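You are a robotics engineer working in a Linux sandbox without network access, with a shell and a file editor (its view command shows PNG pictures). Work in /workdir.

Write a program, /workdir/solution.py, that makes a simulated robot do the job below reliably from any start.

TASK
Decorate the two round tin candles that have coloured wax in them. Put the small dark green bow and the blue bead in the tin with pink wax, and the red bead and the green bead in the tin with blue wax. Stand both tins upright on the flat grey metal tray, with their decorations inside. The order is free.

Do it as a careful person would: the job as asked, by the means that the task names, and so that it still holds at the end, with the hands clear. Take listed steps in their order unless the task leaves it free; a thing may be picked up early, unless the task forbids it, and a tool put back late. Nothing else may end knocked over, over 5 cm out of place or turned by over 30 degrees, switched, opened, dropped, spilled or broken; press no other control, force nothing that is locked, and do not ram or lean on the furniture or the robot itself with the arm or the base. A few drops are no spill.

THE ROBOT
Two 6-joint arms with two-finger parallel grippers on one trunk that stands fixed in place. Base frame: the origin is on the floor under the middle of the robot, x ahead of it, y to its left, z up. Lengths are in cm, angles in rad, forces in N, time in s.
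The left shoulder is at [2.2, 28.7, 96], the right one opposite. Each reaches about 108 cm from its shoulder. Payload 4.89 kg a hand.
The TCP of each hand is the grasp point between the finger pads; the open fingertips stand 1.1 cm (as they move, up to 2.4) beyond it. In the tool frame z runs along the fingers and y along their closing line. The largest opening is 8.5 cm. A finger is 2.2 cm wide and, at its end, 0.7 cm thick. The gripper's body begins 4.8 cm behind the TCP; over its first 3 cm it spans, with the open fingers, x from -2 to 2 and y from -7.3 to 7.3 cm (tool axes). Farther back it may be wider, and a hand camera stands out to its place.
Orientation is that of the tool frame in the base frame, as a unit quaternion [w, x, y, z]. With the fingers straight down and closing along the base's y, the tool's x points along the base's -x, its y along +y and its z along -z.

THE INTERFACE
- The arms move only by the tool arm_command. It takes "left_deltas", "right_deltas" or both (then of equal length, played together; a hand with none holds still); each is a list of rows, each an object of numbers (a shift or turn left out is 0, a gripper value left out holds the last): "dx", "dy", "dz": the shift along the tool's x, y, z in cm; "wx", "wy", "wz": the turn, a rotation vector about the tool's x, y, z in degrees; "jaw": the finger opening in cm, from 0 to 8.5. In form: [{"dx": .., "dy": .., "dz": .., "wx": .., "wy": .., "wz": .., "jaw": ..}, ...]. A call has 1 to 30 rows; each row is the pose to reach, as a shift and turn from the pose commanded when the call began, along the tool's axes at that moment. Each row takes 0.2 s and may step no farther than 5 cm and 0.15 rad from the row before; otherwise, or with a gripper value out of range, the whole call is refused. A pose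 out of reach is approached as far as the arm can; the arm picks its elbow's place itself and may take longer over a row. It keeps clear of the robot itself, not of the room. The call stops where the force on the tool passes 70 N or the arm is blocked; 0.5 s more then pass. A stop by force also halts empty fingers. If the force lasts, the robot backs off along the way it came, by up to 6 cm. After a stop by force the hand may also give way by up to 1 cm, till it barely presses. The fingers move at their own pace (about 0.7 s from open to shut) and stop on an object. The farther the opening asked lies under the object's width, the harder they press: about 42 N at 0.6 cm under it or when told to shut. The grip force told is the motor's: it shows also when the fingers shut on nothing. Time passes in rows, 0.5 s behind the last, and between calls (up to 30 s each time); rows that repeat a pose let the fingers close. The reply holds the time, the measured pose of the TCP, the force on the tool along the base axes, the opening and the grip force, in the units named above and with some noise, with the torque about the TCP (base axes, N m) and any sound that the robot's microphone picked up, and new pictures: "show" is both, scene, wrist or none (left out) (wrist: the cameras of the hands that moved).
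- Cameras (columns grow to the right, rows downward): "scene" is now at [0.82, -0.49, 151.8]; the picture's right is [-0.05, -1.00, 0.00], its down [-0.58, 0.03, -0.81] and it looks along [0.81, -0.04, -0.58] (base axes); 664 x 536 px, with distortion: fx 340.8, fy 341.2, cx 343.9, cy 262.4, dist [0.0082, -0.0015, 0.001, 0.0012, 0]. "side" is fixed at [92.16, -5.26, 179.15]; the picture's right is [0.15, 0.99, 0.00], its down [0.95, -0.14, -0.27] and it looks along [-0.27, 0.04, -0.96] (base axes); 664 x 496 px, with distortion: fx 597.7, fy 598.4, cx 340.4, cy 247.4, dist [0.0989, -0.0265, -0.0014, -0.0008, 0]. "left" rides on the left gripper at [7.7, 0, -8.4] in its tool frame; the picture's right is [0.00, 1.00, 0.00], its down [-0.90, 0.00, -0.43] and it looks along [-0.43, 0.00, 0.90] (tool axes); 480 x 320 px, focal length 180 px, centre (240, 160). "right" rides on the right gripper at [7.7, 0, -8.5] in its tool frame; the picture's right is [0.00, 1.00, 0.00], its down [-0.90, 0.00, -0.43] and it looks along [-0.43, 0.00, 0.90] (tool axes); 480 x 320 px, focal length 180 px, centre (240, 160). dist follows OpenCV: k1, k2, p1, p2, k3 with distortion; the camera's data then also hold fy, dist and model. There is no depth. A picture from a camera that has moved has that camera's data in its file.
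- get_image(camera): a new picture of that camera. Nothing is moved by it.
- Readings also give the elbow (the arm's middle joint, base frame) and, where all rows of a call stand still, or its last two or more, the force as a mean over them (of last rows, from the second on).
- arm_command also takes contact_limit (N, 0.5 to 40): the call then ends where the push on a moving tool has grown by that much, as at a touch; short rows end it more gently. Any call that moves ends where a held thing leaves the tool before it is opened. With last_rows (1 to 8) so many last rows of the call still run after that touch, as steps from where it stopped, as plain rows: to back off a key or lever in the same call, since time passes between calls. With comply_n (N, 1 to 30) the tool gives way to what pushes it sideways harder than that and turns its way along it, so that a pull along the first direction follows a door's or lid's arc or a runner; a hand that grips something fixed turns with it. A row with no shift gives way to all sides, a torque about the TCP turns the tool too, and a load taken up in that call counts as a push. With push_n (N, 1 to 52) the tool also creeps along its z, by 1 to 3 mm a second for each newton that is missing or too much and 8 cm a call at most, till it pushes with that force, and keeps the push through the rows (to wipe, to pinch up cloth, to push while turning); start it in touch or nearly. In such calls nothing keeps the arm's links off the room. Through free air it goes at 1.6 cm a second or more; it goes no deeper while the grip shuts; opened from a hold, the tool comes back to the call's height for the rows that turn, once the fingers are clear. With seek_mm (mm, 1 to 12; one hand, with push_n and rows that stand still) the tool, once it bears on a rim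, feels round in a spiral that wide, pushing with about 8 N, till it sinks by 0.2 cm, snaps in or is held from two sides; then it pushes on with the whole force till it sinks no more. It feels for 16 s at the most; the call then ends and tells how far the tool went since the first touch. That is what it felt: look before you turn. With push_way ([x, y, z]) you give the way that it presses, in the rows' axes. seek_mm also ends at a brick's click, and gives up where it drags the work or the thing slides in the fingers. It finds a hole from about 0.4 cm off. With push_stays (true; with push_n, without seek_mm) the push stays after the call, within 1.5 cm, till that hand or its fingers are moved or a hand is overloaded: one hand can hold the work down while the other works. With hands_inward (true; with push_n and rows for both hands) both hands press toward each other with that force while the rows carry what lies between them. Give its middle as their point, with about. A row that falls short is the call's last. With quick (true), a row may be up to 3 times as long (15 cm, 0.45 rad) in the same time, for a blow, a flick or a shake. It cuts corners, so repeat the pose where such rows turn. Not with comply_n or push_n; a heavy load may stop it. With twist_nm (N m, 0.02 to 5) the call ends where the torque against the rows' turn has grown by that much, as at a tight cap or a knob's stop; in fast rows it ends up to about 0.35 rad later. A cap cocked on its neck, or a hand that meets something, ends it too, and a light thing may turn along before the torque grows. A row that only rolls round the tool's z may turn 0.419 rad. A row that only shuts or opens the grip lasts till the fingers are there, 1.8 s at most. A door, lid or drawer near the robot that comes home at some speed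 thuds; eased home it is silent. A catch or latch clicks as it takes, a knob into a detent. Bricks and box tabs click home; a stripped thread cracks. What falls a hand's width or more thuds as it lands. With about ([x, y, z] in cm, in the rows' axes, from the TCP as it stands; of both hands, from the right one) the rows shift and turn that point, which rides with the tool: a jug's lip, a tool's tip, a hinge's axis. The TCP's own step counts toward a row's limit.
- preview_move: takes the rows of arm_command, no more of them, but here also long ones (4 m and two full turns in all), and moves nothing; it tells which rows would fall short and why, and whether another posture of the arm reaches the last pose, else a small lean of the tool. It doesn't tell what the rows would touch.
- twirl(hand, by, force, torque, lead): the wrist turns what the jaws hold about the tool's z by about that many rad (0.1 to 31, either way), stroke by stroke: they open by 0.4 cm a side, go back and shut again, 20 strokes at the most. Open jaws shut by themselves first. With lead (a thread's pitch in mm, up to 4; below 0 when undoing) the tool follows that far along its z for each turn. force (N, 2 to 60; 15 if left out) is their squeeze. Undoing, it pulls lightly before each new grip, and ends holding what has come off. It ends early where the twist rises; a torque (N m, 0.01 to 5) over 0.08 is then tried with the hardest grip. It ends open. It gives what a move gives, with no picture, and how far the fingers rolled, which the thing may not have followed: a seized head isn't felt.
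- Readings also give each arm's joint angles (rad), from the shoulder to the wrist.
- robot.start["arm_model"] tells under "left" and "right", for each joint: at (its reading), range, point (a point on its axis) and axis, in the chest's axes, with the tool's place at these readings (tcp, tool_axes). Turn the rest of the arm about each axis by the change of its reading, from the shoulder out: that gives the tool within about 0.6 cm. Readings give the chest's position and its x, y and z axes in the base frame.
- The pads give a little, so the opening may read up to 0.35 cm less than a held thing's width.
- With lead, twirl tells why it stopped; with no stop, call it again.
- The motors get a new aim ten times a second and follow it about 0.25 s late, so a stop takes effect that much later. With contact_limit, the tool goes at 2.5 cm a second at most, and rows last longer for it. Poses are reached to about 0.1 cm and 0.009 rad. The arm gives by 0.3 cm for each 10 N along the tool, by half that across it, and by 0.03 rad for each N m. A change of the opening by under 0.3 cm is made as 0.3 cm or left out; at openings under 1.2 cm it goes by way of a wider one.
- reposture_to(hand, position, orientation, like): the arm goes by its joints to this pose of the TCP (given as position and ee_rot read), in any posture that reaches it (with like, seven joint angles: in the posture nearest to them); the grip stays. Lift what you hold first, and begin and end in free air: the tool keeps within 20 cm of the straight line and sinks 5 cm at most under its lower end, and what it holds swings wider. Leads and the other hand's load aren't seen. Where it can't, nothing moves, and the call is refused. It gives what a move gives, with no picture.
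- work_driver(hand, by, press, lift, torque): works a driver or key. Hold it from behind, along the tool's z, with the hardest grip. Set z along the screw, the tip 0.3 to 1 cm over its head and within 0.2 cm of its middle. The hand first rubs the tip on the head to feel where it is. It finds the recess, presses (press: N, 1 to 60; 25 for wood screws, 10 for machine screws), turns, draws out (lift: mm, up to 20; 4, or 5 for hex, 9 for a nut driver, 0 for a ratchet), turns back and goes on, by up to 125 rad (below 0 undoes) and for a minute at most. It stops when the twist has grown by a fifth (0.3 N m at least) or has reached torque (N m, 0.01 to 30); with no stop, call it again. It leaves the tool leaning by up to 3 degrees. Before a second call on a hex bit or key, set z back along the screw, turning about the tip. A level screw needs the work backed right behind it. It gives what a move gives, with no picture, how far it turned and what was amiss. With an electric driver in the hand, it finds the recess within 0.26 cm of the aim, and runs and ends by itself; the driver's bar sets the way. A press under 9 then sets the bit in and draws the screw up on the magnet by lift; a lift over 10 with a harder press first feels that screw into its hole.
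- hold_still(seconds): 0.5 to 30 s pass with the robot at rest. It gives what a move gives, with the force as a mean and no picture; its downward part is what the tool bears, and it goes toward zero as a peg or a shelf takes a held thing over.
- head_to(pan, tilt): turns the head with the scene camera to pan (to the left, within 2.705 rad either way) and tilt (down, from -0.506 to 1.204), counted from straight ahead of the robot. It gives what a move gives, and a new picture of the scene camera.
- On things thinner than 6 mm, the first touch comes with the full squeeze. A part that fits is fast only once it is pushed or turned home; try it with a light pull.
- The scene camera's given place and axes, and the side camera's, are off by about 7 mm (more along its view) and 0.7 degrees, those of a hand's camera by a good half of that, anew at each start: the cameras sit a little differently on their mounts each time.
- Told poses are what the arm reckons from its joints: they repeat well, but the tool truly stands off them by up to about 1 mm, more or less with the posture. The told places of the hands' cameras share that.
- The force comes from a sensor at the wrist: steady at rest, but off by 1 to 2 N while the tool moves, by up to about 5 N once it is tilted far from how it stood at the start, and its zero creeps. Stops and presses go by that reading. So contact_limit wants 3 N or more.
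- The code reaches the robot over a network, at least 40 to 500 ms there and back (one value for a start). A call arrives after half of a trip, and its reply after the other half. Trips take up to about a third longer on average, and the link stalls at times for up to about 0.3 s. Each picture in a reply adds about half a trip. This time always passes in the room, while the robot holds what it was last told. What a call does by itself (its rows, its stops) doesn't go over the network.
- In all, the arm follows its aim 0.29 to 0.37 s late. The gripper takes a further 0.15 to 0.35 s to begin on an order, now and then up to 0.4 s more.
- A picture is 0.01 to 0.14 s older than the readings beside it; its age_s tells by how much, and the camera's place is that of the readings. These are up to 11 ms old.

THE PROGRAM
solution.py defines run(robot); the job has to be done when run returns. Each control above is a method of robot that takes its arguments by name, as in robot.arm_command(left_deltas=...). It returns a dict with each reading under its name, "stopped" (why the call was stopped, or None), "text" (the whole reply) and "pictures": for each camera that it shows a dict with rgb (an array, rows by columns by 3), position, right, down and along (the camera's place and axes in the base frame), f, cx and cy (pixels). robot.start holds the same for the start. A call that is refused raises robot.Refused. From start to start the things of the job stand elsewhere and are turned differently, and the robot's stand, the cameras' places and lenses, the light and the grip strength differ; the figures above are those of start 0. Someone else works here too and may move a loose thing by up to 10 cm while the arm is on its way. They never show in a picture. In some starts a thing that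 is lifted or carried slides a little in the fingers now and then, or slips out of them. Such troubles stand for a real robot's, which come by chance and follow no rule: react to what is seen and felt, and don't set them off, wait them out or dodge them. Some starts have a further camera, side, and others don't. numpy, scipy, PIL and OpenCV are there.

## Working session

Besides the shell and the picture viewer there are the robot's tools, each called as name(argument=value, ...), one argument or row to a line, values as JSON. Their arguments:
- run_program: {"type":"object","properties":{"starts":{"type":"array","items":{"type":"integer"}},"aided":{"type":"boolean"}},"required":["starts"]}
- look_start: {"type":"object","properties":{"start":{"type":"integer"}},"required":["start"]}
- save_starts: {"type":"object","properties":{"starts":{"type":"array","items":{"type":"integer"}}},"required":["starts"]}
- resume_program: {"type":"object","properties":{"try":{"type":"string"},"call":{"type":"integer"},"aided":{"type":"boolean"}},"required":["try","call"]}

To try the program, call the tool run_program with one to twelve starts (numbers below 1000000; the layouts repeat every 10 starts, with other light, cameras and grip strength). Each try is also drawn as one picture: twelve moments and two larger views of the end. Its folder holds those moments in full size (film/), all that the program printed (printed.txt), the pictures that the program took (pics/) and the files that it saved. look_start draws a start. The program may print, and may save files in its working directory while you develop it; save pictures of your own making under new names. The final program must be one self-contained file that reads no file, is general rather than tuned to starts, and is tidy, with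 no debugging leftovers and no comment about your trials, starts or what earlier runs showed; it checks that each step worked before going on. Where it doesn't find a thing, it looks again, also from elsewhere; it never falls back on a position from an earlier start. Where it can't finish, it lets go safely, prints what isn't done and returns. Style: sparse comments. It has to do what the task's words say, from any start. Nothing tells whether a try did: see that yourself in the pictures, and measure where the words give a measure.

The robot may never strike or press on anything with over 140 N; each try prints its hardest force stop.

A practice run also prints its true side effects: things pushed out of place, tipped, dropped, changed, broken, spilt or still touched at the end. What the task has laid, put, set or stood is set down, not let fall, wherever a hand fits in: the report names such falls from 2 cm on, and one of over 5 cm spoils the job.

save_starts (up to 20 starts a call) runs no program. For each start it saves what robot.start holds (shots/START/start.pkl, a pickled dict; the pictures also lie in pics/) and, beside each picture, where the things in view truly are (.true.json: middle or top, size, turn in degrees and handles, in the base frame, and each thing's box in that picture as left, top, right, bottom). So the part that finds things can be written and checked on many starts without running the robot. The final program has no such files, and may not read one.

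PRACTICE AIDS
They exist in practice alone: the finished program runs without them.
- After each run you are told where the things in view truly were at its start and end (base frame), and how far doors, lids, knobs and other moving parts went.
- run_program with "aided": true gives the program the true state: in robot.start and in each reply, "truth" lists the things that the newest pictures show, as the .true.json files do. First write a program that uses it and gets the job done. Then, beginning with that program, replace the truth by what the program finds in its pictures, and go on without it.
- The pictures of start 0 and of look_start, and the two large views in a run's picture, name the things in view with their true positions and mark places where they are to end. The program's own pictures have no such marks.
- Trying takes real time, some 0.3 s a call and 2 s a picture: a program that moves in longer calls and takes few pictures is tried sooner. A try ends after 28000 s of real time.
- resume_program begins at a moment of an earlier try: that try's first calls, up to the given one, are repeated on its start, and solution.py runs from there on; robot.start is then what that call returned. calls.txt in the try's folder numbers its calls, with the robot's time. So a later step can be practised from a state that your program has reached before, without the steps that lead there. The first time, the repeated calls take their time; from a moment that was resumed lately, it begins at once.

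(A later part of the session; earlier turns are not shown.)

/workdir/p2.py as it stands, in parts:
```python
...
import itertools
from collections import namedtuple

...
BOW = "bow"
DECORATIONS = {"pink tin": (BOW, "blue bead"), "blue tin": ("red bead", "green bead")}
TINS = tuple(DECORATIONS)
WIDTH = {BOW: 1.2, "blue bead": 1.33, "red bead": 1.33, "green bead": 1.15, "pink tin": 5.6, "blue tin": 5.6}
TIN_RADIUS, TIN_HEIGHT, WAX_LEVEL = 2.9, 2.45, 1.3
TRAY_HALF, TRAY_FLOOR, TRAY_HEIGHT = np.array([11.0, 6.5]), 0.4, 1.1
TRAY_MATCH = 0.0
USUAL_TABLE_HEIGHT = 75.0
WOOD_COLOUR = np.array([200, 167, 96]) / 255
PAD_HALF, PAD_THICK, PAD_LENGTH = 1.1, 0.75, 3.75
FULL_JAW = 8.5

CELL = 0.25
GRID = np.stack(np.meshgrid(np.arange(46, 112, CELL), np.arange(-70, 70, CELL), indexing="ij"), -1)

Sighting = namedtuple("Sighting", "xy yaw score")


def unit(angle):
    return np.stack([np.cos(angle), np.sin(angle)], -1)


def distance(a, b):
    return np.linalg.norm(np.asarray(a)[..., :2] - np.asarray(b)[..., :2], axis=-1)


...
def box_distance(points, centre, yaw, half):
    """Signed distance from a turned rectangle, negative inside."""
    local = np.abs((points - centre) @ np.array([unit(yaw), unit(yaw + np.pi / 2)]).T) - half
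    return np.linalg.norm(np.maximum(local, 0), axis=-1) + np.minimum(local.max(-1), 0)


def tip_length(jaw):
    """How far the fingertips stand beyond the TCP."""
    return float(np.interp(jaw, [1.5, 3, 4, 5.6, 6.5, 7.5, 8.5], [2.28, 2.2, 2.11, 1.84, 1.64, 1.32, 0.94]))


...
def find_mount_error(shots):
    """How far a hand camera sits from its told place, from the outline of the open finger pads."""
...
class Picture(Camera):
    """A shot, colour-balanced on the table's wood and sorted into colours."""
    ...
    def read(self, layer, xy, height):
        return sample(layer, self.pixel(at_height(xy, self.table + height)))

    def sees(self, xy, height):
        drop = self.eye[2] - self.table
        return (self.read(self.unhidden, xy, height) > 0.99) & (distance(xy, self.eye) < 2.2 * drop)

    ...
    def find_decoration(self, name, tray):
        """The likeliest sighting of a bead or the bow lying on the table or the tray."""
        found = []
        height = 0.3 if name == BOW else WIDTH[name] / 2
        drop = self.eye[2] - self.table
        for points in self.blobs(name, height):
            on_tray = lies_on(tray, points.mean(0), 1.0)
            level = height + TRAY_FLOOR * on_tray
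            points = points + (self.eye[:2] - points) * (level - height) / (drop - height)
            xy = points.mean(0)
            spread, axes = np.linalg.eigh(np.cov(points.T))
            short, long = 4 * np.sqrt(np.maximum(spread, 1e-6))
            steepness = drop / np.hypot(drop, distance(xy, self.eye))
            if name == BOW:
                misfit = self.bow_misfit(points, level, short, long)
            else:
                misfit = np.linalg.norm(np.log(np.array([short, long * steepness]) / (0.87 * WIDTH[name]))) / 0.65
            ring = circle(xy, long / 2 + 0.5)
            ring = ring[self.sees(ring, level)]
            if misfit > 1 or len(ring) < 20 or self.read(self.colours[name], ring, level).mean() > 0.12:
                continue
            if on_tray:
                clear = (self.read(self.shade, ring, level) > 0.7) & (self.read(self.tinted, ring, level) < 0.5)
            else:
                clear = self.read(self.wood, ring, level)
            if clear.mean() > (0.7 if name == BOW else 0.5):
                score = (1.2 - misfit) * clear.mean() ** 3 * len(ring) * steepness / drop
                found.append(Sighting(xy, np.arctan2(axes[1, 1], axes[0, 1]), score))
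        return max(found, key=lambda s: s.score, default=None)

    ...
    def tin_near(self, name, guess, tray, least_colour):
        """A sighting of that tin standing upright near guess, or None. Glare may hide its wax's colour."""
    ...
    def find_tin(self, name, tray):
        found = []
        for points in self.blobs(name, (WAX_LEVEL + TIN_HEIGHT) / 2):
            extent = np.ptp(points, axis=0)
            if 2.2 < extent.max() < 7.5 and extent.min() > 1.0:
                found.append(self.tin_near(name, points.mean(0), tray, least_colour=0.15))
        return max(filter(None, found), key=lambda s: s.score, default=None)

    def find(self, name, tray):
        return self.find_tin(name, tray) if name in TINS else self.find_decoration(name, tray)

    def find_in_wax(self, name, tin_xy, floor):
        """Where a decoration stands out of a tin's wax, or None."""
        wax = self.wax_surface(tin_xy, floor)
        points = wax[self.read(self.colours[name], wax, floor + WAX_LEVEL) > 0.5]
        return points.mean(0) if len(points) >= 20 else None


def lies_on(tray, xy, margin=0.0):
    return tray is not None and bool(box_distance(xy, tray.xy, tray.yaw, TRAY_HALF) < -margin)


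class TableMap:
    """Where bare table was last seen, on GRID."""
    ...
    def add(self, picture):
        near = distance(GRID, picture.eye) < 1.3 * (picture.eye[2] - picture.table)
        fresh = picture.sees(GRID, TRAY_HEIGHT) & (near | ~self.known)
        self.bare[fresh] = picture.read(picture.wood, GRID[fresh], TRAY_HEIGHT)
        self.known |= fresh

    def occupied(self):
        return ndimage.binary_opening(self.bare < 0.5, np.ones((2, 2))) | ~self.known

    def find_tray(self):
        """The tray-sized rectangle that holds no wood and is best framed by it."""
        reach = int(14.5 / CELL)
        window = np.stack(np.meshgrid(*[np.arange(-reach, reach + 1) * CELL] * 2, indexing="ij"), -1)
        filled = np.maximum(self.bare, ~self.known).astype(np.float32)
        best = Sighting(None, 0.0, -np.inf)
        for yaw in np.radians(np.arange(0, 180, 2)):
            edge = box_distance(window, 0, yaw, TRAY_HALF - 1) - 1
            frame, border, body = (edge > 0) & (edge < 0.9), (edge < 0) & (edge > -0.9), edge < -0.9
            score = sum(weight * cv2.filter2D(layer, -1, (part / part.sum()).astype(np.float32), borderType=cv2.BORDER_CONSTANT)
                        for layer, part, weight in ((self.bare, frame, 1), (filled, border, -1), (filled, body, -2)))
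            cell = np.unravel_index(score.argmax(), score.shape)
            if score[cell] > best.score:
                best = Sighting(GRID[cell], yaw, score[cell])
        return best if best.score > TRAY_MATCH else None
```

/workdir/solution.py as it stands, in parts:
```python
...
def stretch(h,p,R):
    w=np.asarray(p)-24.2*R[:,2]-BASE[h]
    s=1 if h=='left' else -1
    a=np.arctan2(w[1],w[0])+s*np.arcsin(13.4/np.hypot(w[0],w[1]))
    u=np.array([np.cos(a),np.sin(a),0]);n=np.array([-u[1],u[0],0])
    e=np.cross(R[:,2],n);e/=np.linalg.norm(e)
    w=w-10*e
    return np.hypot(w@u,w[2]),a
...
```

View /workdir/v/a.png

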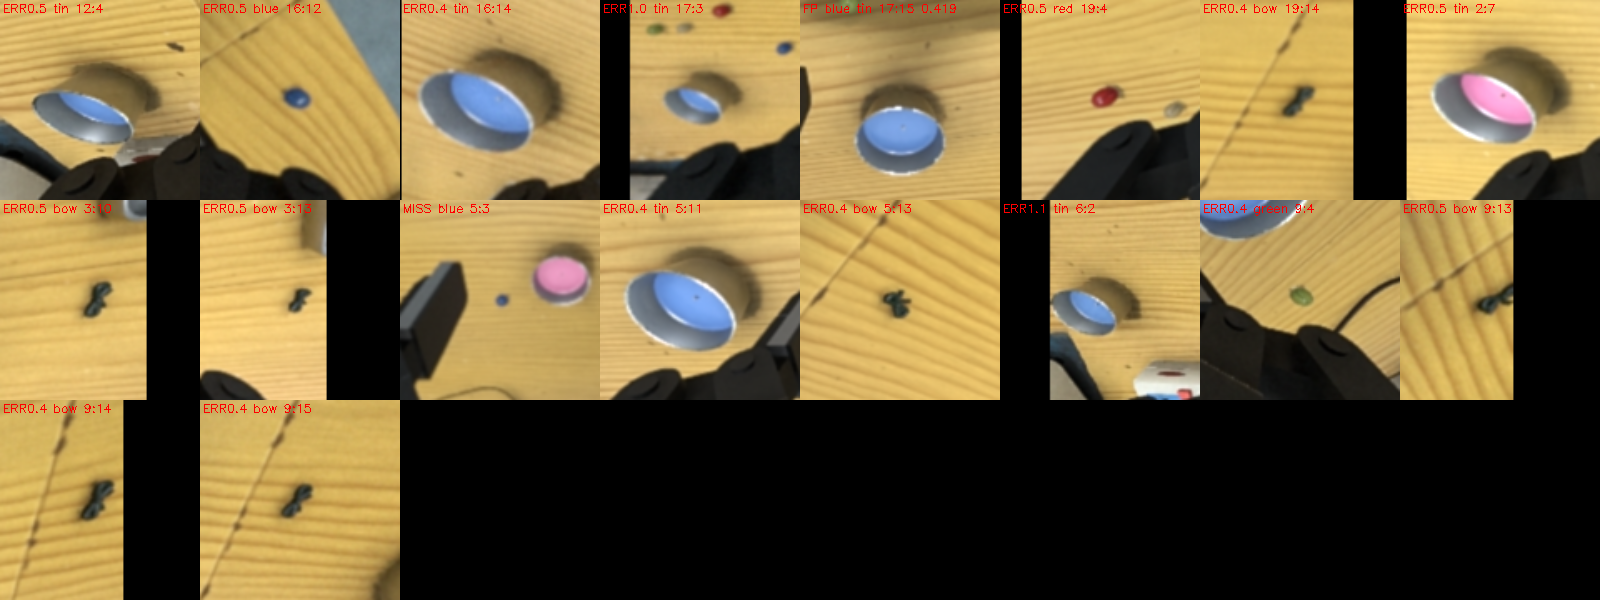

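```bash
cd /workdir && python3 - <<'E'
s=open('p2.py').read()
def rep(a,b):
    global s
    assert s.count(a)==1,(a,s.count(a))
    s=s.replace(a,b)
rep('TRAY_MATCH = 0.0\n','')
rep('best.score > TRAY_MATCH','best.score > 0.45')
rep('height = 0.3 if name == BOW','height = 0.15 if name == BOW')
rep('from collections import namedtuple','from collections import Counter, namedtuple')
rep('''FULL_JAW = 8.5
''','''FULL_JAW = 8.5
SHOULDER_SIDESTEP, ARM_REACH, WRIST_LENGTH, HAND_LENGTH = 13.4, 80.0, 10.0, 24.2
TILTS = np.radians(np.arange(31))
EASY_TILT = np.radians(12)

# Heights above the table: of the TCP for looking, of the pads' lowest corner otherwise.
SURVEY_HEIGHT, LOOK_HEIGHT, CARRY_HEIGHT, RELEASE_HEIGHT, TIN_GRIP_HEIGHT = 18.5, 7.5, 3.6, 1.6, 0.4

# Places for the left arm; the right one mirrors them.
PARK = (42, 52, 100)
STATIONS = ((66, 33), (83, 30), (83, 10), (66, 11))
WIDE_STATIONS = ((60, 22), (62, 46), (78, 46), (76, 22), (88, 20), (88, 2), (74, 0))
MAX_TRIES = 12
''')
rep('''Sighting = namedtuple("Sighting", "xy yaw score")
''','''Sighting = namedtuple("Sighting", "xy yaw score")


class Setback(Exception):
    """A step went wrong and may be tried again."""


class Missing(Exception):
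    """Something is not to be found anywhere."""
''')
rep('''    def find_tray(self):''','''    def tray_has_moved(self, picture, tray):
        """Whether the picture shows wood and tray in other places than the map has them."""
        edge = box_distance(GRID, tray.xy, tray.yaw, TRAY_HALF)
        cells = np.where(self.bare > 0.5, (edge > 1.2) & (edge < 3), edge < -0.7) & picture.sees(GRID, TRAY_HEIGHT)
        changed = (picture.read(picture.wood, GRID[cells], TRAY_HEIGHT) > 0.5) != (edge[cells] > 0)
        return changed.sum() * CELL ** 2 > 10

    def find_tray(self):''')
s+='''

class Arm:
    """One arm. Its fingers point down, lean by tilt toward yaw, and close on a level line."""

    def __init__(self, robot, side):
        self.robot, self.side = robot, side
        self.sign = 1 if side == "left" else -1
        self.base = np.add(robot.start["chest position"], robot.start["arm_model"][side]["point"][0])
        self.mount_error = np.zeros(3)
        self.load = None
        self.asked_jaw = FULL_JAW
        self.note(robot.start)

    def note(self, reply):
        w, x, y, z = reply[f"{self.side}_ee_rot"]
        self.tool = Rotation.from_quat([x, y, z, w]).as_matrix()
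        self.tcp = np.array(reply[f"{self.side}_position"])
        self.yaw, self.tilt = np.arctan2(-self.tool[0, 1], self.tool[1, 1]), np.arcsin(-self.tool[2, 0])
        self.jaw = reply[f"{self.side}_width"]

    def heading(self, xy):
        """The direction in which the arm stretches out to get there."""
        offset = xy - self.base[:2]
        sidestep = np.arcsin(SHOULDER_SIDESTEP / distance(xy, self.base))
        return np.arctan2(offset[..., 1], offset[..., 0]) + self.sign * sidestep

    def reaches(self, xy, tilt, yaw=None):
        yaw = self.heading(xy) if yaw is None else yaw
        wrist = xy - HAND_LENGTH * np.sin(tilt) * unit(yaw)
        pitch = np.arctan(np.tan(tilt) * np.cos(yaw - self.heading(wrist)))
        out = np.sqrt(distance(wrist, self.base) ** 2 - SHOULDER_SIDESTEP ** 2) - WRIST_LENGTH * np.cos(pitch)
        up = USUAL_TABLE_HEIGHT + LOOK_HEIGHT + HAND_LENGTH * np.cos(tilt) - WRIST_LENGTH * np.sin(pitch) - self.base[2]
        return (np.hypot(out, up) < ARM_REACH) & (self.sign * xy[..., 1] > -22)

    def least_tilt(self, xy, yaw=None):
        return next((tilt for tilt in TILTS if self.reaches(xy, tilt, yaw)), np.inf)

    def holds(self):
        return self.jaw > self.asked_jaw + 0.3

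    def command(self, rows, **options):
        reply = self.robot.arm_command(**{f"{self.side}_deltas": rows}, **options)
        self.note(reply)
        if self.load and not self.holds():
            raise Setback(f"the {self.load} slipped out of the fingers")
        return reply["stopped"]

    def grip(self, jaw):
        self.asked_jaw = jaw
        if abs(jaw - self.jaw) > 0.2:
            self.command([{"jaw": float(jaw)}] * 3)

    def pose(self):
        return np.r_[self.tcp, self.yaw, self.tilt]

    def glide(self, goal, step, guard=None):
        """Ease along a straight line to goal (x, y, z, yaw, tilt). Returns why it stopped short, or None."""
        start = self.pose()
        way = goal - start
        if not np.isfinite(way).all():
            raise Setback("it is out of reach")
        count = 1 + int(1.5 * max(np.linalg.norm(way[:3]) / step, np.linalg.norm(way[3:]) / 0.13))
        if count > 30:
            return self.glide(start + way / 2, step, guard) or self.glide(goal, step, guard)
        rows = []
        for share in np.arange(1, count + 1) / count:
            *position, yaw, tilt = start + way * share ** 2 * (3 - 2 * share)
            turn = Rotation.from_matrix(self.tool.T) * Rotation.from_euler("ZY", [yaw, np.pi - tilt])
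            delta = np.r_[self.tool.T @ (position - self.tcp), np.degrees(turn.as_rotvec())]
            rows.append(dict(zip(("dx", "dy", "dz", "wx", "wy", "wz"), delta.tolist())))
        stopped = self.command(rows, **({"contact_limit": guard} if guard else {}))
        if not stopped and np.linalg.norm(self.tcp - goal[:3]) > 1.0:
            raise Setback("the arm fell short")
        return stopped

    def move(self, goal, step=4.5, guard=None):
        stopped = self.glide(np.asarray(goal, float), step, guard)
        if stopped:
            raise Setback(f"the move was stopped: {stopped}")

    def travel(self, goal, step=4.5):
        """Move to goal, feeling for obstacles over the last stretch."""
        length = distance(goal, self.tcp)
        if length > 10:
            self.move(goal + (self.pose() - goal) * 7 / length, step)
        self.move(goal, min(step, 1.5), guard=10)

    def rise(self, by):
        self.move(self.pose() + [0, 0, by, 0, 0], step=1.2)

    def lower(self, goal, overshoot):
        """Go straight down to goal and a little past it, till something is touched. Returns whether it was."""
        if self.glide(goal + [0, 0, 0.7, 0, 0], step=0.6, guard=4):
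            return True
        return bool(self.glide(goal - [0, 0, overshoot, 0, 0], step=0.12, guard=3))

    def park(self):
        self.move([PARK[0], self.sign * PARK[1], PARK[2], 0, 0])

    def shoot(self):
        picture = self.robot.get_image(camera=self.side)["pictures"][self.side]
        return dict(picture, tcp=self.tcp, tool=self.tool, jaw=self.jaw, load=self.load)


class Job:
    """One arm works at a time, while the other is parked."""

    def __init__(self, robot):
        self.errors = (Setback, robot.Refused)
        self.arms = [Arm(robot, "left"), Arm(robot, "right")]
        self.arm = self.arms[0]
        self.table = USUAL_TABLE_HEIGHT
        self.map = TableMap()
        self.tray = None
        self.sightings = {name: [] for name in WIDTH}
        self.searches = Counter()
        self.tried_yaws = {name: [] for name in WIDTH}
        self.handled = set()
        self.done = set()

    # Looking

    def use(self, arm):
        if arm is not self.arm:
            self.withdraw()
            self.arm = arm

    def withdraw(self):
        arm = self.arm
        if arm.tcp[2] < self.table + SURVEY_HEIGHT - 1:
            arm.move([*(arm.tcp[:2] - 6 * unit(arm.heading(arm.tcp[:2]))), self.table + SURVEY_HEIGHT, arm.yaw, arm.tilt])
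        arm.park()

    def picture(self):
        return Picture(self.arm.shoot(), self.arm.mount_error, self.table)

    def tour(self, stations):
        arm, shots = self.arm, []
        arm.grip(FULL_JAW)
        if arm.tcp[2] < self.table + SURVEY_HEIGHT - 1:
            arm.move([*(arm.tcp[:2] - 6 * unit(arm.heading(arm.tcp[:2]))), self.table + SURVEY_HEIGHT, arm.yaw, arm.tilt])
        for x, y in stations:
            xy = np.array([x, arm.sign * y])
            tilt = 0 if arm.reaches(xy + [1, 0], 0, 0) else arm.least_tilt(xy + [2, 0], 0)
            arm.move([*xy, self.table + SURVEY_HEIGHT, 0, tilt])
            shots.append(arm.shoot())
        return shots

    def digest(self, shots):
        pictures = [Picture(shot, self.arm.mount_error, self.table) for shot in shots]
        for picture in pictures:
            self.map.add(picture)
        self.tray = self.map.find_tray()
        for picture in pictures:
            self.note_sightings(picture)

    def note_sightings(self, picture):
        for name in (*TINS, *(name for name in WIDTH if name not in TINS and name not in self.done)):
            found = name != self.arm.load and picture.find(name, self.tray)
            if found and (name in TINS or not any(self.is_near(tin, found.xy, TIN_RADIUS + 0.2) for tin in TINS)):
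                faded = [s._replace(score=0.6 * s.score) for s in self.sightings[name]]
                self.sightings[name] = faded + [found]

    def best(self, name):
        seen = self.sightings[name]
        return max(seen, key=lambda s: s.score + sum(o.score for o in seen if distance(o.xy, s.xy) < 2), default=None)

    def is_near(self, name, xy, radius):
        return bool(self.sightings[name]) and distance(self.best(name).xy, xy) < radius

    def search(self, name):
        """Look the table over again, each time with another arm or from other places."""
        count = self.searches[name]
        if count >= 6:
            raise Missing(f"the {name} is nowhere to be seen")
        self.searches[name] += 1
        if count % 2:
            self.use(next(arm for arm in self.arms if arm is not self.arm))
        self.digest(self.tour(WIDE_STATIONS if count in (2, 3) else STATIONS))

    def whereabouts(self, name):
        while not self.sightings[name]:
            self.search(name)
        return self.best(name).xy

    def find_tray(self):
        while not self.tray:
            self.search("tray")
        self.searches["tray"] = 0
        return self.tray

    def recognise(self, name, xy, picture):
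        """Take in a close picture of xy. Returns the thing's sighting if it is there."""
        self.map.add(picture)
        self.sightings[name] = [s for s in self.sightings[name] if distance(s.xy, xy) > 3]
        self.note_sightings(picture)
        here = [s for s in self.sightings[name] if distance(s.xy, xy) <= 3]
        if name in TINS and not here and not picture.find_tin(name, self.tray):
            here = list(filter(None, [picture.tin_near(name, xy, self.tray, least_colour=0)]))
        if here:
            self.sightings[name] = here
            self.searches[name] = 0
            return here[0]
        return None

    def close_views(self, xy):
        """Pictures of a place from close by, first from above it and then from beyond it."""
        arm = self.arm
        arm.grip(FULL_JAW)
        for beyond, turn in ((0, 0), (3.5, 0.5 * arm.sign)):
            yaw = arm.heading(xy) + turn
            station = xy + beyond * unit(yaw)
            if arm.least_tilt(station, yaw) < np.inf:
                arm.travel(np.r_[station, self.table + LOOK_HEIGHT, yaw, arm.least_tilt(station, yaw)])
                yield self.picture()

    def look_at(self, name, xy):
        for picture in self.close_views(xy):
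            before = self.sightings[name][-1:]
            found = self.recognise(name, xy, picture)
            if found:
                return found
        self.sightings[name] = [s for s in self.sightings[name] if distance(s.xy, xy) > 3]
        raise Setback(f"the {name} is not where it was expected")

    # Choosing arms, places and grips

    def arm_for(self, *places):
        """An arm that reaches every place easily, or at least no worse than the other; None if there is none."""
        tilts = np.array([[arm.least_tilt(xy) for xy in places] for arm in self.arms])
        able = (tilts <= np.maximum(EASY_TILT, tilts.min(0))).all(1)
        ranks = [(tilts[i].sum(), arm is not self.arm, i) for i, arm in enumerate(self.arms) if able[i]]
        return self.arms[min(ranks)[-1]] if ranks else None

    def obstacles(self, but=None):
        """The cells of GRID that something stands on."""
        taken = self.map.occupied()
        for name in WIDTH:
            if name != but and self.sightings[name]:
                taken |= distance(GRID, self.best(name).xy) < WIDTH[name] / 2 + 0.2
        return taken

    def free_spot(self, allowed, near):
        room = ndimage.distance_transform_edt(~self.obstacles(), CELL)
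        merit = np.where(allowed, np.minimum(room, 7.5) - 0.08 * distance(GRID, near), -np.inf)
        cell = np.unravel_index(merit.argmax(), merit.shape)
        if room[cell] < 4 or not allowed[cell]:
            raise Setback("there is no free place on the table")
        return GRID[cell]

    def tray_spot(self, tin, source):
        tray = self.find_tray()
        along = np.arange(-6.8, 6.9, 0.4)
        spots = tray.xy + along[:, None] * unit(tray.yaw)
        cost = abs(abs(along) - 4.8) - 0.05 * distance(spots, source)
        for other in TINS:
            if other != tin and self.sightings[other]:
                cost += 3 * np.maximum(0, 9 - distance(spots, self.best(other).xy))
        return spots[cost.argmin()]

    def floor_at(self, xy):
        return TRAY_FLOOR * lies_on(self.tray, xy)

    def over(self, xy, height, yaw, tilt, jaw, depth=0.7):
        """The pose with the pads' lowest corner at height, and the point depth beyond the TCP over xy."""
        z = self.table + height + tip_length(jaw) * np.cos(tilt) + PAD_HALF * np.sin(tilt)
        return np.r_[xy - depth * np.sin(tilt) * unit(yaw), z, yaw, tilt]

    def choose_grip(self, name, thing, opening, least_tilt):
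        """Yaw and tilt for a grip that keeps the fingers off the neighbours and the hand nearly upright."""
        arm, span = self.arm, distance(GRID, thing.xy)
        near = self.obstacles(but=name) & (span < 9) & (span > WIDTH[name] / 2 + 0.9)
        if self.tray:
            near &= box_distance(GRID, self.tray.xy, self.tray.yaw, TRAY_HALF) > -1
        options = []
        for turn in np.radians(np.arange(-80, 81, 5)):
            yaw = arm.heading(thing.xy) + turn
            tilt = max(arm.least_tilt(thing.xy, yaw), least_tilt)
            room = box_distance(GRID[near], thing.xy, yaw, np.array([1.35, opening / 2 + 1.35])).min(initial=1.0)
            cost = 0.5 * abs(turn) + 4 * tilt + 3 * (1 - room)
            cost += sum(1.5 * np.exp(-((yaw - tried) / 0.35) ** 2) for tried in self.tried_yaws[name])
            if name == BOW:
                skew = abs((yaw - thing.yaw + np.pi / 2) % np.pi - np.pi / 2)
                cost += 4 * min(skew, np.pi / 2 - skew + 0.25)
            options.append((cost, yaw, tilt))
        return min(options)[1:]

    # Handling

    def feel_table(self):
        arm = self.arm
        xy = self.free_spot(arm.reaches(GRID, 0) & (GRID[..., 0] > 68), arm.tcp)
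        arm.grip(3.2)
        arm.move(self.over(xy, 5, arm.heading(xy), 0, arm.jaw))
        if not arm.glide(self.over(xy, -5, arm.heading(xy), 0, arm.jaw), step=0.25, guard=3):
            raise Setback("the table is not where it seems to be")
        self.table = arm.tcp[2] - tip_length(arm.jaw)
        arm.rise(LOOK_HEIGHT)

    def pick(self, name, least_tilt=0.0):
        arm = self.arm
        thing = self.look_at(name, self.best(name).xy)
        opening = WIDTH[name] + (2.4 if name == BOW else 2.0 if name in TINS else 1.7)
        yaw, tilt = self.choose_grip(name, thing, opening, least_tilt)
        self.tried_yaws[name].append(yaw)
        arm.grip(opening)
        arm.travel(self.over(thing.xy, CARRY_HEIGHT, yaw, tilt, WIDTH[name]))
        again = self.recognise(name, thing.xy, self.picture())
        if not again or distance(again.xy, thing.xy) > 1:
            raise Setback(f"the {name} has moved")
        xy, floor = again.xy, self.floor_at(again.xy)
        arm.move(self.over(xy, CARRY_HEIGHT, yaw, tilt, WIDTH[name]))
        if name in TINS:
            arm.move(self.over(xy, floor + TIN_GRIP_HEIGHT, yaw, tilt, WIDTH[name]), step=0.6, guard=4)
        else:
            ground = self.over(xy, floor, yaw, tilt, arm.jaw)
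            if not arm.lower(ground, overshoot=0.5) or arm.tcp[2] > ground[2] + 0.3:
                raise Setback(f"the fingers did not get down beside the {name}")
            grasp = np.r_[ground[:2], arm.tcp[2] + tip_length(WIDTH[name]) - tip_length(arm.jaw) + 0.07, yaw, tilt]
            arm.move(grasp)
            arm.move(grasp)
        arm.grip(WIDTH[name] - 1 if name in TINS else 0)
        if not arm.holds():
            arm.grip(opening)
            raise Setback(f"the fingers missed the {name}")
        arm.load = name
        self.handled.add(name)
        self.sightings[name], self.tried_yaws[name] = [], []
        self.lift()

    def lift(self):
        arm = self.arm
        arm.rise(self.over(arm.tcp[:2], CARRY_HEIGHT, arm.yaw, arm.tilt, arm.jaw)[2] - arm.tcp[2])

    def detour(self, xy, tilt, target):
        """A point to pass by, if the straight way to xy leads over a tin."""
        arm = self.arm
        start, berth = arm.tcp[:2], TIN_RADIUS + WIDTH[arm.load] / 2 + 1.5
        length = distance(start, xy)
        ahead = (xy - start) / max(length, 1e-6)
        across = np.array([-ahead[1], ahead[0]])
        for tin in TINS:
            if tin == target or not self.sightings[tin]:
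                continue
            centre = self.best(tin).xy
            if 0 < (centre - start) @ ahead < length and abs((centre - start) @ across) < berth:
                points = [centre + side * 1.4 * berth * across for side in (1, -1)]
                points = [p for p in points if arm.reaches(p, tilt) and self.map.is_table(p, self.tray)]
                return min(points, key=lambda p: distance(p, start) + distance(p, xy), default=None)
        return None

    def carry(self, xy, tilt, target=None):
        """Carry the load low over the table. A tin stays upright as long as the tilt stays."""
        arm = self.arm
        waypoint = self.detour(xy, max(tilt, arm.tilt), target)
        if waypoint is not None:
            arm.move(self.over(waypoint, CARRY_HEIGHT, arm.heading(waypoint), max(tilt, arm.tilt), arm.jaw), step=3)
        arm.travel(self.over(xy, CARRY_HEIGHT, arm.heading(xy), tilt, arm.jaw), step=3)

    def let_go(self, by):
        arm = self.arm
        arm.load = None
        arm.grip(arm.jaw + by)
        arm.rise(self.table + LOOK_HEIGHT - arm.tcp[2])

    def set_down(self, xy, tolerance=np.inf):
        """Lower the load till it bears, and let go unless it bears more than tolerance too high."""
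        arm, name = self.arm, self.arm.load
        height = self.floor_at(xy) + (TIN_GRIP_HEIGHT if name in TINS else 0.1)
        rest = self.over(xy, height, arm.yaw, arm.tilt, arm.jaw)
        if not arm.lower(rest, overshoot=1.0) or arm.tcp[2] > rest[2] + tolerance:
            raise Setback(f"the {name} did not come to rest where it should")
        arm.rise(0.05)
        self.sightings[name] = [Sighting(xy, 0.0, 1.0)]
        self.let_go(1.6 if name in TINS else 0.8)

    def free_hand(self):
        """Get the hand empty and clear of the things, whatever has happened."""
        arm = self.arm
        if arm.load and arm.holds():
            self.lift()
            spot = self.free_spot(arm.reaches(GRID, max(arm.tilt, 0)), arm.tcp)
            self.carry(spot, arm.tilt)
            self.set_down(spot)
        elif arm.load:
            self.sightings[arm.load] = [Sighting(arm.tcp[:2], 0.0, 0.01)]
            arm.load = None
        if arm.tcp[2] < self.table + LOOK_HEIGHT - 0.5:
            arm.rise(self.table + LOOK_HEIGHT - arm.tcp[2])

    def lower_into(self, tin, sibling):
        arm = self.arm
        for _ in range(4):
            xy = self.best(tin).xy
            beyond = xy + 3 * unit(arm.heading(xy))
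            self.carry(beyond, arm.least_tilt(beyond), target=tin)
            picture = self.picture()
            found = self.recognise(tin, xy, picture)
            if not self.sightings[tin] or arm.least_tilt(self.best(tin).xy) > 1.5 * EASY_TILT:
                break
            if not found or distance(found.xy, xy) > 1.5:
                continue
            yaw, tilt, floor = arm.heading(found.xy), arm.least_tilt(found.xy), self.floor_at(found.xy)
            # Off the wick and away from the other decoration, as far as the opened fingers leave room.
            play = np.sqrt(max((TIN_RADIUS - 0.45) ** 2 - (arm.jaw / 2 + 0.4 + PAD_THICK) ** 2, 0)) - PAD_HALF
            taken = picture.find_in_wax(sibling, found.xy, floor) if sibling in self.done else None
            side = 1 if taken is not None and (taken - found.xy) @ unit(yaw) < 0 else -1
            aim = found.xy + side * np.clip(play, 0, 0.6) * unit(yaw)
            arm.travel(self.over(aim, CARRY_HEIGHT, yaw, tilt, arm.jaw, depth=2.0))
            inside = self.over(aim, floor + RELEASE_HEIGHT, yaw, tilt, arm.jaw, depth=2.0)
            arm.glide(inside, step=0.3, guard=3)
            if arm.tcp[2] < inside[2] + 0.5:
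                return self.let_go(0.8)
            self.lift()
        raise Setback(f"the {tin} could not be found under the hand")

    # The steps of the job

    def prepare(self):
        for arm in self.arms:
            arm.park()
        for arm in self.arms:
            self.use(arm)
            shots = self.tour(STATIONS)
            arm.mount_error = find_mount_error(shots)
            if arm is self.arms[0]:
                self.digest(shots)
                self.feel_table()
            self.digest(shots)

    def bring_to_middle(self, tin):
        """Stand a tin where both arms reach it."""
        source = self.whereabouts(tin)
        shared = np.all([arm.reaches(GRID, EASY_TILT / 2) for arm in self.arms], 0) & (GRID[..., 0] > 68)
        self.use(self.arm_for(source))
        self.done.discard(tin)
        self.pick(tin, EASY_TILT / 2)
        spot = self.free_spot(shared, (76, 0))
        self.carry(spot, self.arm.tilt)
        self.set_down(spot, tolerance=1.0)
        self.look_at(tin, spot)

    def check_tin(self, tin):
        """Look at a tin and note whether it stands on the tray. Returns which of its decorations show in it."""
        xy, seen, found = self.whereabouts(tin), set(), None
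        if self.arm.least_tilt(xy) > EASY_TILT:
            self.use(self.arm_for(xy))
        expected = self.handled & set(DECORATIONS[tin])
        for picture in self.close_views(xy):
            found = self.recognise(tin, xy, picture) or found
            if found:
                seen |= {name for name in expected if picture.find_in_wax(name, found.xy, self.floor_at(xy)) is not None}
                if seen == expected:
                    break
        self.done.discard(tin)
        if not found:
            raise Setback(f"the {tin} is not where it was expected")
        if lies_on(self.tray, found.xy, TIN_RADIUS + 0.3):
            self.done.add(tin)
        return seen

    def decorate(self, name):
        tin = next(tin for tin in TINS if name in DECORATIONS[tin])
        source, goal = self.whereabouts(name), self.whereabouts(tin)
        arm = self.arm_for(source, goal)
        if arm is None or arm.least_tilt(goal) > EASY_TILT:
            return self.bring_to_middle(tin)
        self.use(arm)
        self.pick(name)
        self.lower_into(tin, next(other for other in DECORATIONS[tin] if other != name))
        self.done.add(name)
        if name not in self.check_tin(tin):
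            self.check_sunk(name)

    def check_sunk(self, name):
        """A decoration that does not show in its tin is under the wax, unless it is seen lying about."""
        self.done.discard(name)
        self.digest(self.tour(STATIONS))
        while self.sightings[name]:
            xy = self.best(name).xy
            self.use(self.arm_for(xy))
            if any(self.recognise(name, xy, picture) for picture in self.close_views(xy)):
                raise Setback(f"the {name} lies outside its tin")
            self.sightings[name] = [s for s in self.sightings[name] if distance(s.xy, xy) > 3]
        self.done.add(name)

    def stand_on_tray(self, tin):
        source = self.whereabouts(tin)
        spot = self.tray_spot(tin, source)
        arm = self.arm_for(source, spot)
        if arm is None:
            return self.bring_to_middle(tin)
        self.use(arm)
        self.pick(tin, arm.least_tilt(spot))
        self.carry(spot, arm.tilt)
        if self.map.tray_has_moved(self.picture(), self.tray):
            self.free_hand()
            self.digest(self.tour(STATIONS))
            raise Setback("the tray has moved")
        self.set_down(spot, tolerance=1.0)
        self.check_tin(tin)

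    def inspect(self):
        """Go by fresh pictures as to what is done."""
        self.use(self.arm_for(self.find_tray().xy))
        self.digest(self.tour(STATIONS))
        self.find_tray()
        for tin in TINS:
            seen = self.check_tin(tin)
            self.done |= seen
            for name in set(DECORATIONS[tin]) & self.done - seen:
                self.check_sunk(name)

    def persist(self, step, is_done):
        for _ in range(MAX_TRIES):
            if is_done():
                return
            try:
                self.free_hand()
                step()
            except self.errors as setback:
                print(f"Trying again: {setback}")
            except Missing as missing:
                return print(f"Going on: {missing}")

    def work(self):
        self.prepare()
        for _ in range(3):
            for name in (*itertools.chain(*DECORATIONS.values()), *TINS):
                step = self.stand_on_tray if name in TINS else self.decorate
                self.persist(lambda: step(name), lambda: name in self.done)
            try:
                self.free_hand()
                self.inspect()
                if self.done == set(WIDTH):
                    return
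            except (*self.errors, Missing) as setback:
                print(f"Checking the work: {setback}")

    def finish(self):
        self.persist(lambda: None, lambda: not self.arm.load and self.arm.tcp[2] > self.table + LOOK_HEIGHT - 0.5)
        self.withdraw()
        for tin, decorations in DECORATIONS.items():
            for name in decorations:
                if name not in self.done:
                    print(f"Not done: the {name} is not in the {tin}.")
            if tin not in self.done:
                print(f"Not done: the {tin} is not on the tray.")
        if self.done == set(WIDTH):
            print("Done: both tins stand on the tray with their decorations inside.")


def run(robot):
    job = Job(robot)
    try:
        job.work()
    except job.errors as error:
        print(f"Giving up: {error}")
    job.finish()
'''
rep('''    def tray_has_moved''','''    def is_table(self, xy, tray):
        return lies_on(tray, xy) or self.bare[distance(GRID, xy) < 3].mean() > 0.6

    def tray_has_moved''')
open('main.py','w').write(s)
open('hook.py','w').write('''

import pickle as _pickle
_LOG = []
_plain_run = run


def _trace(cls, name, show=lambda r: ""):
    plain = getattr(cls, name)
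    def wrapped(self, *a, **k):
        args = " ".join(str(np.round(x, 2)) if isinstance(x, (np.ndarray, float)) else x if isinstance(x, str) else "" for x in a)
        _STATE["tag"] = name + " " + args
        print(f"[{_STATE['t']:.0f} #{len(_LOG)}] {self.arm.side} {name} {args}")
        return plain(self, *a, **k)
    setattr(cls, name, wrapped)


_STATE = dict(t=0, tag="")
for _n in ("tour", "pick", "lower_into", "set_down", "bring_to_middle", "check_tin", "check_sunk", "inspect", "search", "stand_on_tray", "decorate"):
    _trace(Job, _n)


class _Robot:
    def __init__(self, robot):
        self.r, self.start, self.Refused = robot, robot.start, robot.Refused

    def arm_command(self, **k):
        r = self.r.arm_command(**k)
        _STATE["t"] = r["t"]
        side = "left" if "left_deltas" in k else "right"
        rows = k[side + "_deltas"]
        if r["stopped"] or "jaw" in rows[0] and rows[0]["jaw"] < 8 or r.get("sound"):
            print("     ", r["t"], r[side + "_position"], "jaw", rows[0].get("jaw"), r[side + "_width"], "F", r[side + "_ft_force"], (r["stopped"] or "")[:70], r.get("sound") or "")
        return r

    def get_image(self, camera):
        r = self.r.get_image(camera=camera)
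        _STATE["truth"] = r.get("truth")
        return r


_shoot = Arm.shoot


def _logged(self):
    shot = _shoot(self)
    _LOG.append(dict(shot=shot, hand=self.side, tag="survey" if _STATE["tag"].startswith("tour") and self.tcp[2] > 90 else _STATE["tag"], truth=_STATE["truth"], t=_STATE["t"]))
    return shot


Arm.shoot = _logged


def run(robot):
    try:
        _plain_run(_Robot(robot))
    finally:
        _pickle.dump(_LOG, open("log.pkl", "wb"))
''')
E
cat main.py hook.py > solution.py; python3 -c "
import solution as S,pickle,numpy as np
class R: start=pickle.load(open('shots/0/start.pkl','rb'));Refused=ValueError
j=S.Job(R)
for a in j.arms:
  print(a.base,a.pose())
  for st in S.STATIONS+S.WIDE_STATIONS:
    xy=np.array([st[0],a.sign*st[1]]);print(st,np.degrees(a.least_tilt(xy+[2,0],0)),a.reaches(xy+[1,0],0,0))
"
```

```text
[ 5.99 41.99 96.  ] [ 5.42400000e+01  1.42200000e+01  1.07580000e+02 -2.00000133e-03
 -1.99999600e-06]
(66, 33) 0.0 True
(83, 30) 0.0 True
(83, 10) 0.0 True
(66, 11) 0.0 True
(60, 22) 0.0 True
(62, 46) 0.0 True
(78, 46) 0.0 True
(76, 22) 0.0 True
(88, 20) 0.0 True
(88, 2) 8.0 False
(74, 0) 0.0 True
[  5.99 -42.01  96.  ] [ 5.20000000e+01 -3.16700000e+01  1.01420000e+02 -3.99999067e-03
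 -1.99999133e-03]
(66, 33) 0.0 True
(83, 30) 0.0 True
(83, 10) 0.0 True
(66, 11) 0.0 True
(60, 22) 0.0 True
(62, 46) 0.0 True
(78, 46) 0.0 True
(76, 22) 0.0 True
(88, 20) 0.0 True
(88, 2) 8.0 False
(74, 0) 0.0 True
```

```bash
cd /workdir && python3 - <<'E'
s=open('main.py').read()
def rep(a,b):
    global s
    assert s.count(a)==1,(a,s.count(a))
    s=s.replace(a,b)
rep('(88, 20), (88, 2), (74, 0))','(88, 20), (82, 0), (68, 0))')
rep('''    def withdraw(self):
        arm = self.arm
        if arm.tcp[2] < self.table + SURVEY_HEIGHT - 1:
            arm.move([*(arm.tcp[:2] - 6 * unit(arm.heading(arm.tcp[:2]))), self.table + SURVEY_HEIGHT, arm.yaw, arm.tilt])
        arm.park()
''','''    def withdraw(self):
        arm = self.arm
        if arm.tcp[2] < self.table + SURVEY_HEIGHT - 1:
            nearer = arm.tcp[:2] - 6 * unit(arm.heading(arm.tcp[:2]))
            arm.move([*nearer, self.table + SURVEY_HEIGHT, arm.yaw, arm.tilt])
''')
rep('''            self.withdraw()
            self.arm = arm''','''            self.withdraw()
            self.arm.park()
            self.arm = arm''')
rep('''        self.withdraw()
        for tin''','''        self.withdraw()
        self.arm.park()
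        for tin''')
rep('''        if arm.tcp[2] < self.table + SURVEY_HEIGHT - 1:
            arm.move([*(arm.tcp[:2] - 6 * unit(arm.heading(arm.tcp[:2]))), self.table + SURVEY_HEIGHT, arm.yaw, arm.tilt])
        for x, y in stations:
            xy = np.array([x, arm.sign * y])
            tilt = 0 if arm.reaches(xy + [1, 0], 0, 0) else arm.least_tilt(xy + [2, 0], 0)
            arm.move([*xy, self.table + SURVEY_HEIGHT, 0, tilt])
''','''        self.withdraw()
        for x, y in stations:
            arm.move([x, arm.sign * y, self.table + SURVEY_HEIGHT, 0, 0])
''')
rep('''            before = self.sightings[name][-1:]
''','')
open('main.py','w').write(s)
E
cat main.py hook.py > solution.py
```

```text
(no output)
```

run_program(
  starts=[0,6],
  aided=true,
)

```text
start 0: the program ran to its end; ended at 463 s after 240 calls; force stops 0; side effects: none; picture: runs/005_start0/film.png
truly, at the start (base frame, cm): green resin bow middle [66.3, -9.6, 75.2], turned 121.0 degrees; candle tin middle [90.2, 1.7, 76.3], turned 45.0 degrees; blue glass bead middle [73.8, -14.9, 75.7], turned 53.0 degrees; cooling tray middle [73.5, 31.2, 75.6], turned -63.0 degrees; red glass bead middle [71.2, 5.5, 75.7], turned 115.0 degrees; candle tin middle [82.3, -33.3, 76.3], turned 172.0 degrees; green glass bead middle [85.4, -22.4, 75.6], turned -16.0 degrees; cream glass bead middle [78.0, -25.0, 75.5], turned -90.0 degrees
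truly, at the end (base frame, cm): green resin bow middle [67.9, 28.8, 76.5], turned -174.0 degrees; candle tin middle [69.0, 28.9, 76.7], turned 66.0 degrees; blue glass bead middle [69.9, 29.2, 76.5], turned 94.0 degrees; cooling tray middle [73.5, 31.2, 75.6], turned -63.0 degrees; red glass bead middle [76.7, 33.1, 76.5], turned 132.0 degrees; candle tin middle [77.5, 33.2, 76.7], turned -139.0 degrees; green glass bead middle [78.1, 34.0, 76.4], turned 16.0 degrees
truly, parts that move: kitchen scale tare button slides from 0 (shut) to 2 (open) mm: -0 at the start, -0 to -0 on the way, -0 at the end; green socket button slides from 0 (shut) to 3 (open) mm: -0 at the start, -0 to -0 on the way, -0 at the end; yellow socket button slides from 0 (shut) to 3 (open) mm: -0 at the start, -0 to -0 on the way, -0 at the end; orange socket button slides from 0 (shut) to 3 (open) mm: -0 at the start, -0 to -0 on the way, -0 at the end; red socket button slides from 0 (shut) to 3 (open) mm: -0 at the start, -0 to -0 on the way, -0 at the end; hot plate dial turns from 0 (shut) to 243 (open) degrees: 0 at the start, 0 to 0 on the way, 0 at the end; blue socket button slides from 0 (shut) to 3 (open) mm: -0 at the start, -0 to -0 on the way, -0 at the end
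7] jaw None 3.07 F [0.3, 0.2, 1.1] stopped in row 15 (right hand): the force on the tool changed by as mu 
      236.2 [70.85, 5.5, 77.39] jaw 0.0 1.41 F [-0.8, -0.3, 0.5]  
[238 #28] right lower_into blue tin green bead
      253.0 [81.74, -33.19, 79.06] jaw 2.21 2.21 F [-0.2, -0.1, 1.1]  
[255 #29] right check_tin blue tin
[258 #30] right decorate green bead
[258 #30] right pick green bead
      265.8 [85.05, -22.63, 82.7] jaw 2.8499999999999996 2.8 F [-0.2, -0.1, 0.2]  
      274.2 [85.11, -22.4, 77.19] jaw None 2.8 F [0.0, 0.2, 1.4] stopped in row 13 (right hand): the force on the tool changed by as mu 
      278.0 [85.19, -22.29, 77.41] jaw 0.0 1.2 F [0.5, 0.6, 0.5]  
[280 #32] right lower_into blue tin red bead
      291.4 [82.63, -33.12, 79.13] jaw 2.0 1.95 F [-0.3, -0.1, 0.4]  
[293 #33] right check_tin blue tin
[297 #34] right stand_on_tray pink tin
[302 #34] left pick pink tin 0.0
      313.2 [89.47, 1.8, 82.73] jaw 7.6 7.65 F [-1.3, -0.1, 0.6]  
      320.6 [89.43, 1.78, 77.51] jaw 4.6 5.63 F [-1.2, -0.3, 2.0]  
[330 #37] left set_down [68.94 28.9 ]
      334.9 [68.9, 28.9, 77.91] jaw None 5.63 F [-1.2, -0.3, 0.9] stopped in row 12 (left hand): the force on the tool changed by as muc 
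      338.0 [68.9, 28.89, 78.01] jaw 7.23 7.28 F [-1.3, -0.3, 0.1]  
[340 #37] left check_tin pink tin
[343 #38] left stand_on_tray blue tin
[343 #38] left bring_to_middle blue tin
[348 #38] right pick blue tin 0.1
      357.5 [81.85, -33.06, 82.76] jaw 7.6 7.65 F [-0.2, 0.0, 0.0]  
      364.8 [81.69, -33.1, 77.53] jaw 4.6 5.6 F [-1.0, 0.6, 1.9]  
[374 #40] right set_down [76.5 -0.5]
      378.9 [76.47, -0.56, 77.55] jaw None 5.6 F [-0.6, 0.1, 1.2] stopped in row 13 (right hand): the force on the tool changed by as mu 
      381.7 [76.47, -0.57, 77.59] jaw 7.199999999999999 7.23 F [-1.0, 0.0, -0.1]  
[387 #41] right stand_on_tray blue tin
[394 #41] left pick blue tin 0.0
      404.4 [76.58, -0.5, 82.7] jaw 7.6 7.65 F [-1.0, 0.0, 0.1]  
      411.9 [76.82, -0.55, 77.39] jaw 4.6 5.6 F [-0.9, 0.2, 1.3]  
[421 #44] left set_down [77.56 33.1 ]
      426.2 [77.55, 33.15, 77.8] jaw None 5.6 F [-1.2, -0.3, 0.5] stopped in row 12 (left hand): the force on the tool changed by as muc 
      429.0 [77.49, 33.12, 77.82] jaw 7.199999999999999 7.28 F [-1.1, 0.3, -0.1]  
[431 #44] left check_tin blue tin
[434 #45] left inspect 
[434 #45] left tour 
[444 #49] left check_tin pink tin
[452 #50] left check_tin blue tin
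Done: both tins stand on the tray with their decorations inside.

start 6: the program ran to its end; ended at 351 s after 196 calls; force stops 0; side effects: none; picture: runs/005_start6/film.png
truly, at the start (base frame, cm): green resin bow middle [75.6, -16.5, 75.2], turned 169.0 degrees; candle tin middle [90.6, -0.2, 76.3], turned -127.0 degrees; blue glass bead middle [69.1, -5.1, 75.7], turned -52.0 degrees; cooling tray middle [74.2, 20.6, 75.6], turned -70.0 degrees; red glass bead middle [75.8, -21.1, 75.7], turned 83.0 degrees; candle tin middle [96.2, -27.4, 76.3], turned 90.0 degrees; green glass bead middle [82.1, -13.3, 75.6], turned 98.0 degrees; cream glass bead middle [78.0, -25.0, 75.5], turned -90.0 degrees
truly, at the end (base frame, cm): green resin bow middle [70.6, 19.2, 76.4], turned 84.0 degrees; candle tin middle [69.9, 18.6, 76.7], turned -113.0 degrees; blue glass bead middle [69.0, 18.5, 76.5], turned -35.0 degrees; cooling tray middle [74.2, 20.6, 75.6], turned -70.0 degrees; red glass bead middle [77.6, 21.6, 76.5], turned 126.0 degrees; candle tin middle [78.6, 21.9, 76.7], turned 128.0 degrees; green glass bead middle [79.0, 22.6, 76.4], turned 115.0 degrees
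truly, parts that move: kitchen scale tare button slides from 0 (shut) to 2 (open) mm: -0 at the start, -0 to -0 on the way, -0 at the end; green socket button slides from 0 (shut) to 3 (open) mm: -0 at the start, -0 to -0 on the way, -0 at the end; yellow socket button slides from 0 (shut) to 3 (open) mm: -0 at the start, -0 to -0 on the way, -0 at the end; orange socket button slides from 0 (shut) to 3 (open) mm: -0 at the start, -0 to -0 on the way, -0 at the end; red socket button slides from 0 (shut) to 3 (open) mm: -0 at the start, -0 to -0 on the way, -0 at the end; hot plate dial turns from 0 (shut) to 243 (open) degrees: 0 at the start, 0 to 0 on the way, 0 at the end; blue socket button slides from 0 (shut) to 3 (open) mm: -0 at the start, -0 to -0 on the way, -0 at the end
one 3.04 F [0.5, 0.1, 0.7] stopped in row 11 (right hand): the force on the tool changed by as mu 
      148.5 [75.53, -21.0, 77.51] jaw 0.0 1.35 F [0.5, 0.0, -0.1]  
[150 #18] right lower_into blue tin green bead
      162.5 [95.51, -27.32, 79.14] jaw 2.1500000000000004 2.13 F [0.2, 0.5, 1.0]  
[164 #19] right check_tin blue tin
[167 #20] right decorate green bead
[167 #20] right pick green bead
      175.0 [81.85, -13.41, 82.69] jaw 2.8499999999999996 2.89 F [0.6, -0.3, 0.1]  
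      182.6 [81.86, -13.27, 77.35] jaw None 2.89 F [-0.1, 0.0, 0.4] stopped in row 13 (right hand): the force on the tool changed by as mu 
      186.2 [81.86, -13.3, 77.47] jaw 0.0 1.2 F [0.5, -0.1, -0.1]  
[188 #22] right lower_into blue tin red bead
      199.9 [96.52, -27.33, 79.16] jaw 2.0 2.0 F [0.2, -0.1, 0.5]  
[202 #23] right check_tin blue tin
[205 #24] right stand_on_tray pink tin
[205 #24] right pick pink tin 0.0
      212.3 [90.19, -0.45, 82.78] jaw 7.6 7.59 F [-0.1, -0.2, 0.2]  
      219.4 [90.07, -0.42, 77.59] jaw 4.6 5.64 F [-0.1, -0.2, 1.4]  
[227 #27] right set_down [69.74 18.61]
      232.5 [69.64, 18.52, 78.0] jaw None 5.64 F [-0.3, 0.1, 1.0] stopped in row 13 (right hand): the force on the tool changed by as mu 
      235.1 [69.63, 18.52, 78.0] jaw 7.24 7.28 F [0.0, 0.2, 0.2]  
[237 #27] right check_tin pink tin
[240 #28] right stand_on_tray blue tin
[240 #28] right bring_to_middle blue tin
[240 #28] right pick blue tin 0.1
      248.9 [95.86, -27.3, 82.82] jaw 7.6 7.59 F [-0.1, 0.1, 0.0]  
      255.6 [95.77, -27.38, 77.61] jaw 4.6 5.64 F [0.1, -0.5, 1.4]  
[264 #30] right set_down [76.  0.]
      269.1 [75.92, -0.08, 77.64] jaw None 5.64 F [0.1, -0.2, 0.9] stopped in row 12 (right hand): the force on the tool changed by as mu 
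      271.7 [75.92, -0.09, 77.64] jaw 7.24 7.23 F [0.1, -0.3, 0.2]  
[276 #31] right stand_on_tray blue tin
[283 #31] left pick blue tin 0.0
      295.4 [75.96, 0.11, 82.69] jaw 7.6 7.64 F [0.1, 0.4, 0.3]  
      302.1 [76.26, -0.06, 77.47] jaw 4.6 5.59 F [0.6, 0.2, 2.1]  
[310 #34] left set_down [78.76 21.89]
      314.6 [78.76, 21.87, 77.88] jaw None 5.59 F [0.1, 0.3, 1.1] stopped in row 13 (left hand): the force on the tool changed by as muc 
      317.3 [78.76, 21.93, 77.87] jaw 7.1899999999999995 7.15 F [0.5, -0.2, 0.6]  
[319 #34] left check_tin blue tin
[322 #35] left inspect 
[322 #35] left tour 
[332 #39] left check_tin pink tin
[340 #40] left check_tin blue tin
Done: both tins stand on the tray with their decorations inside.
```

View /workdir/runs/005_start0/film.png

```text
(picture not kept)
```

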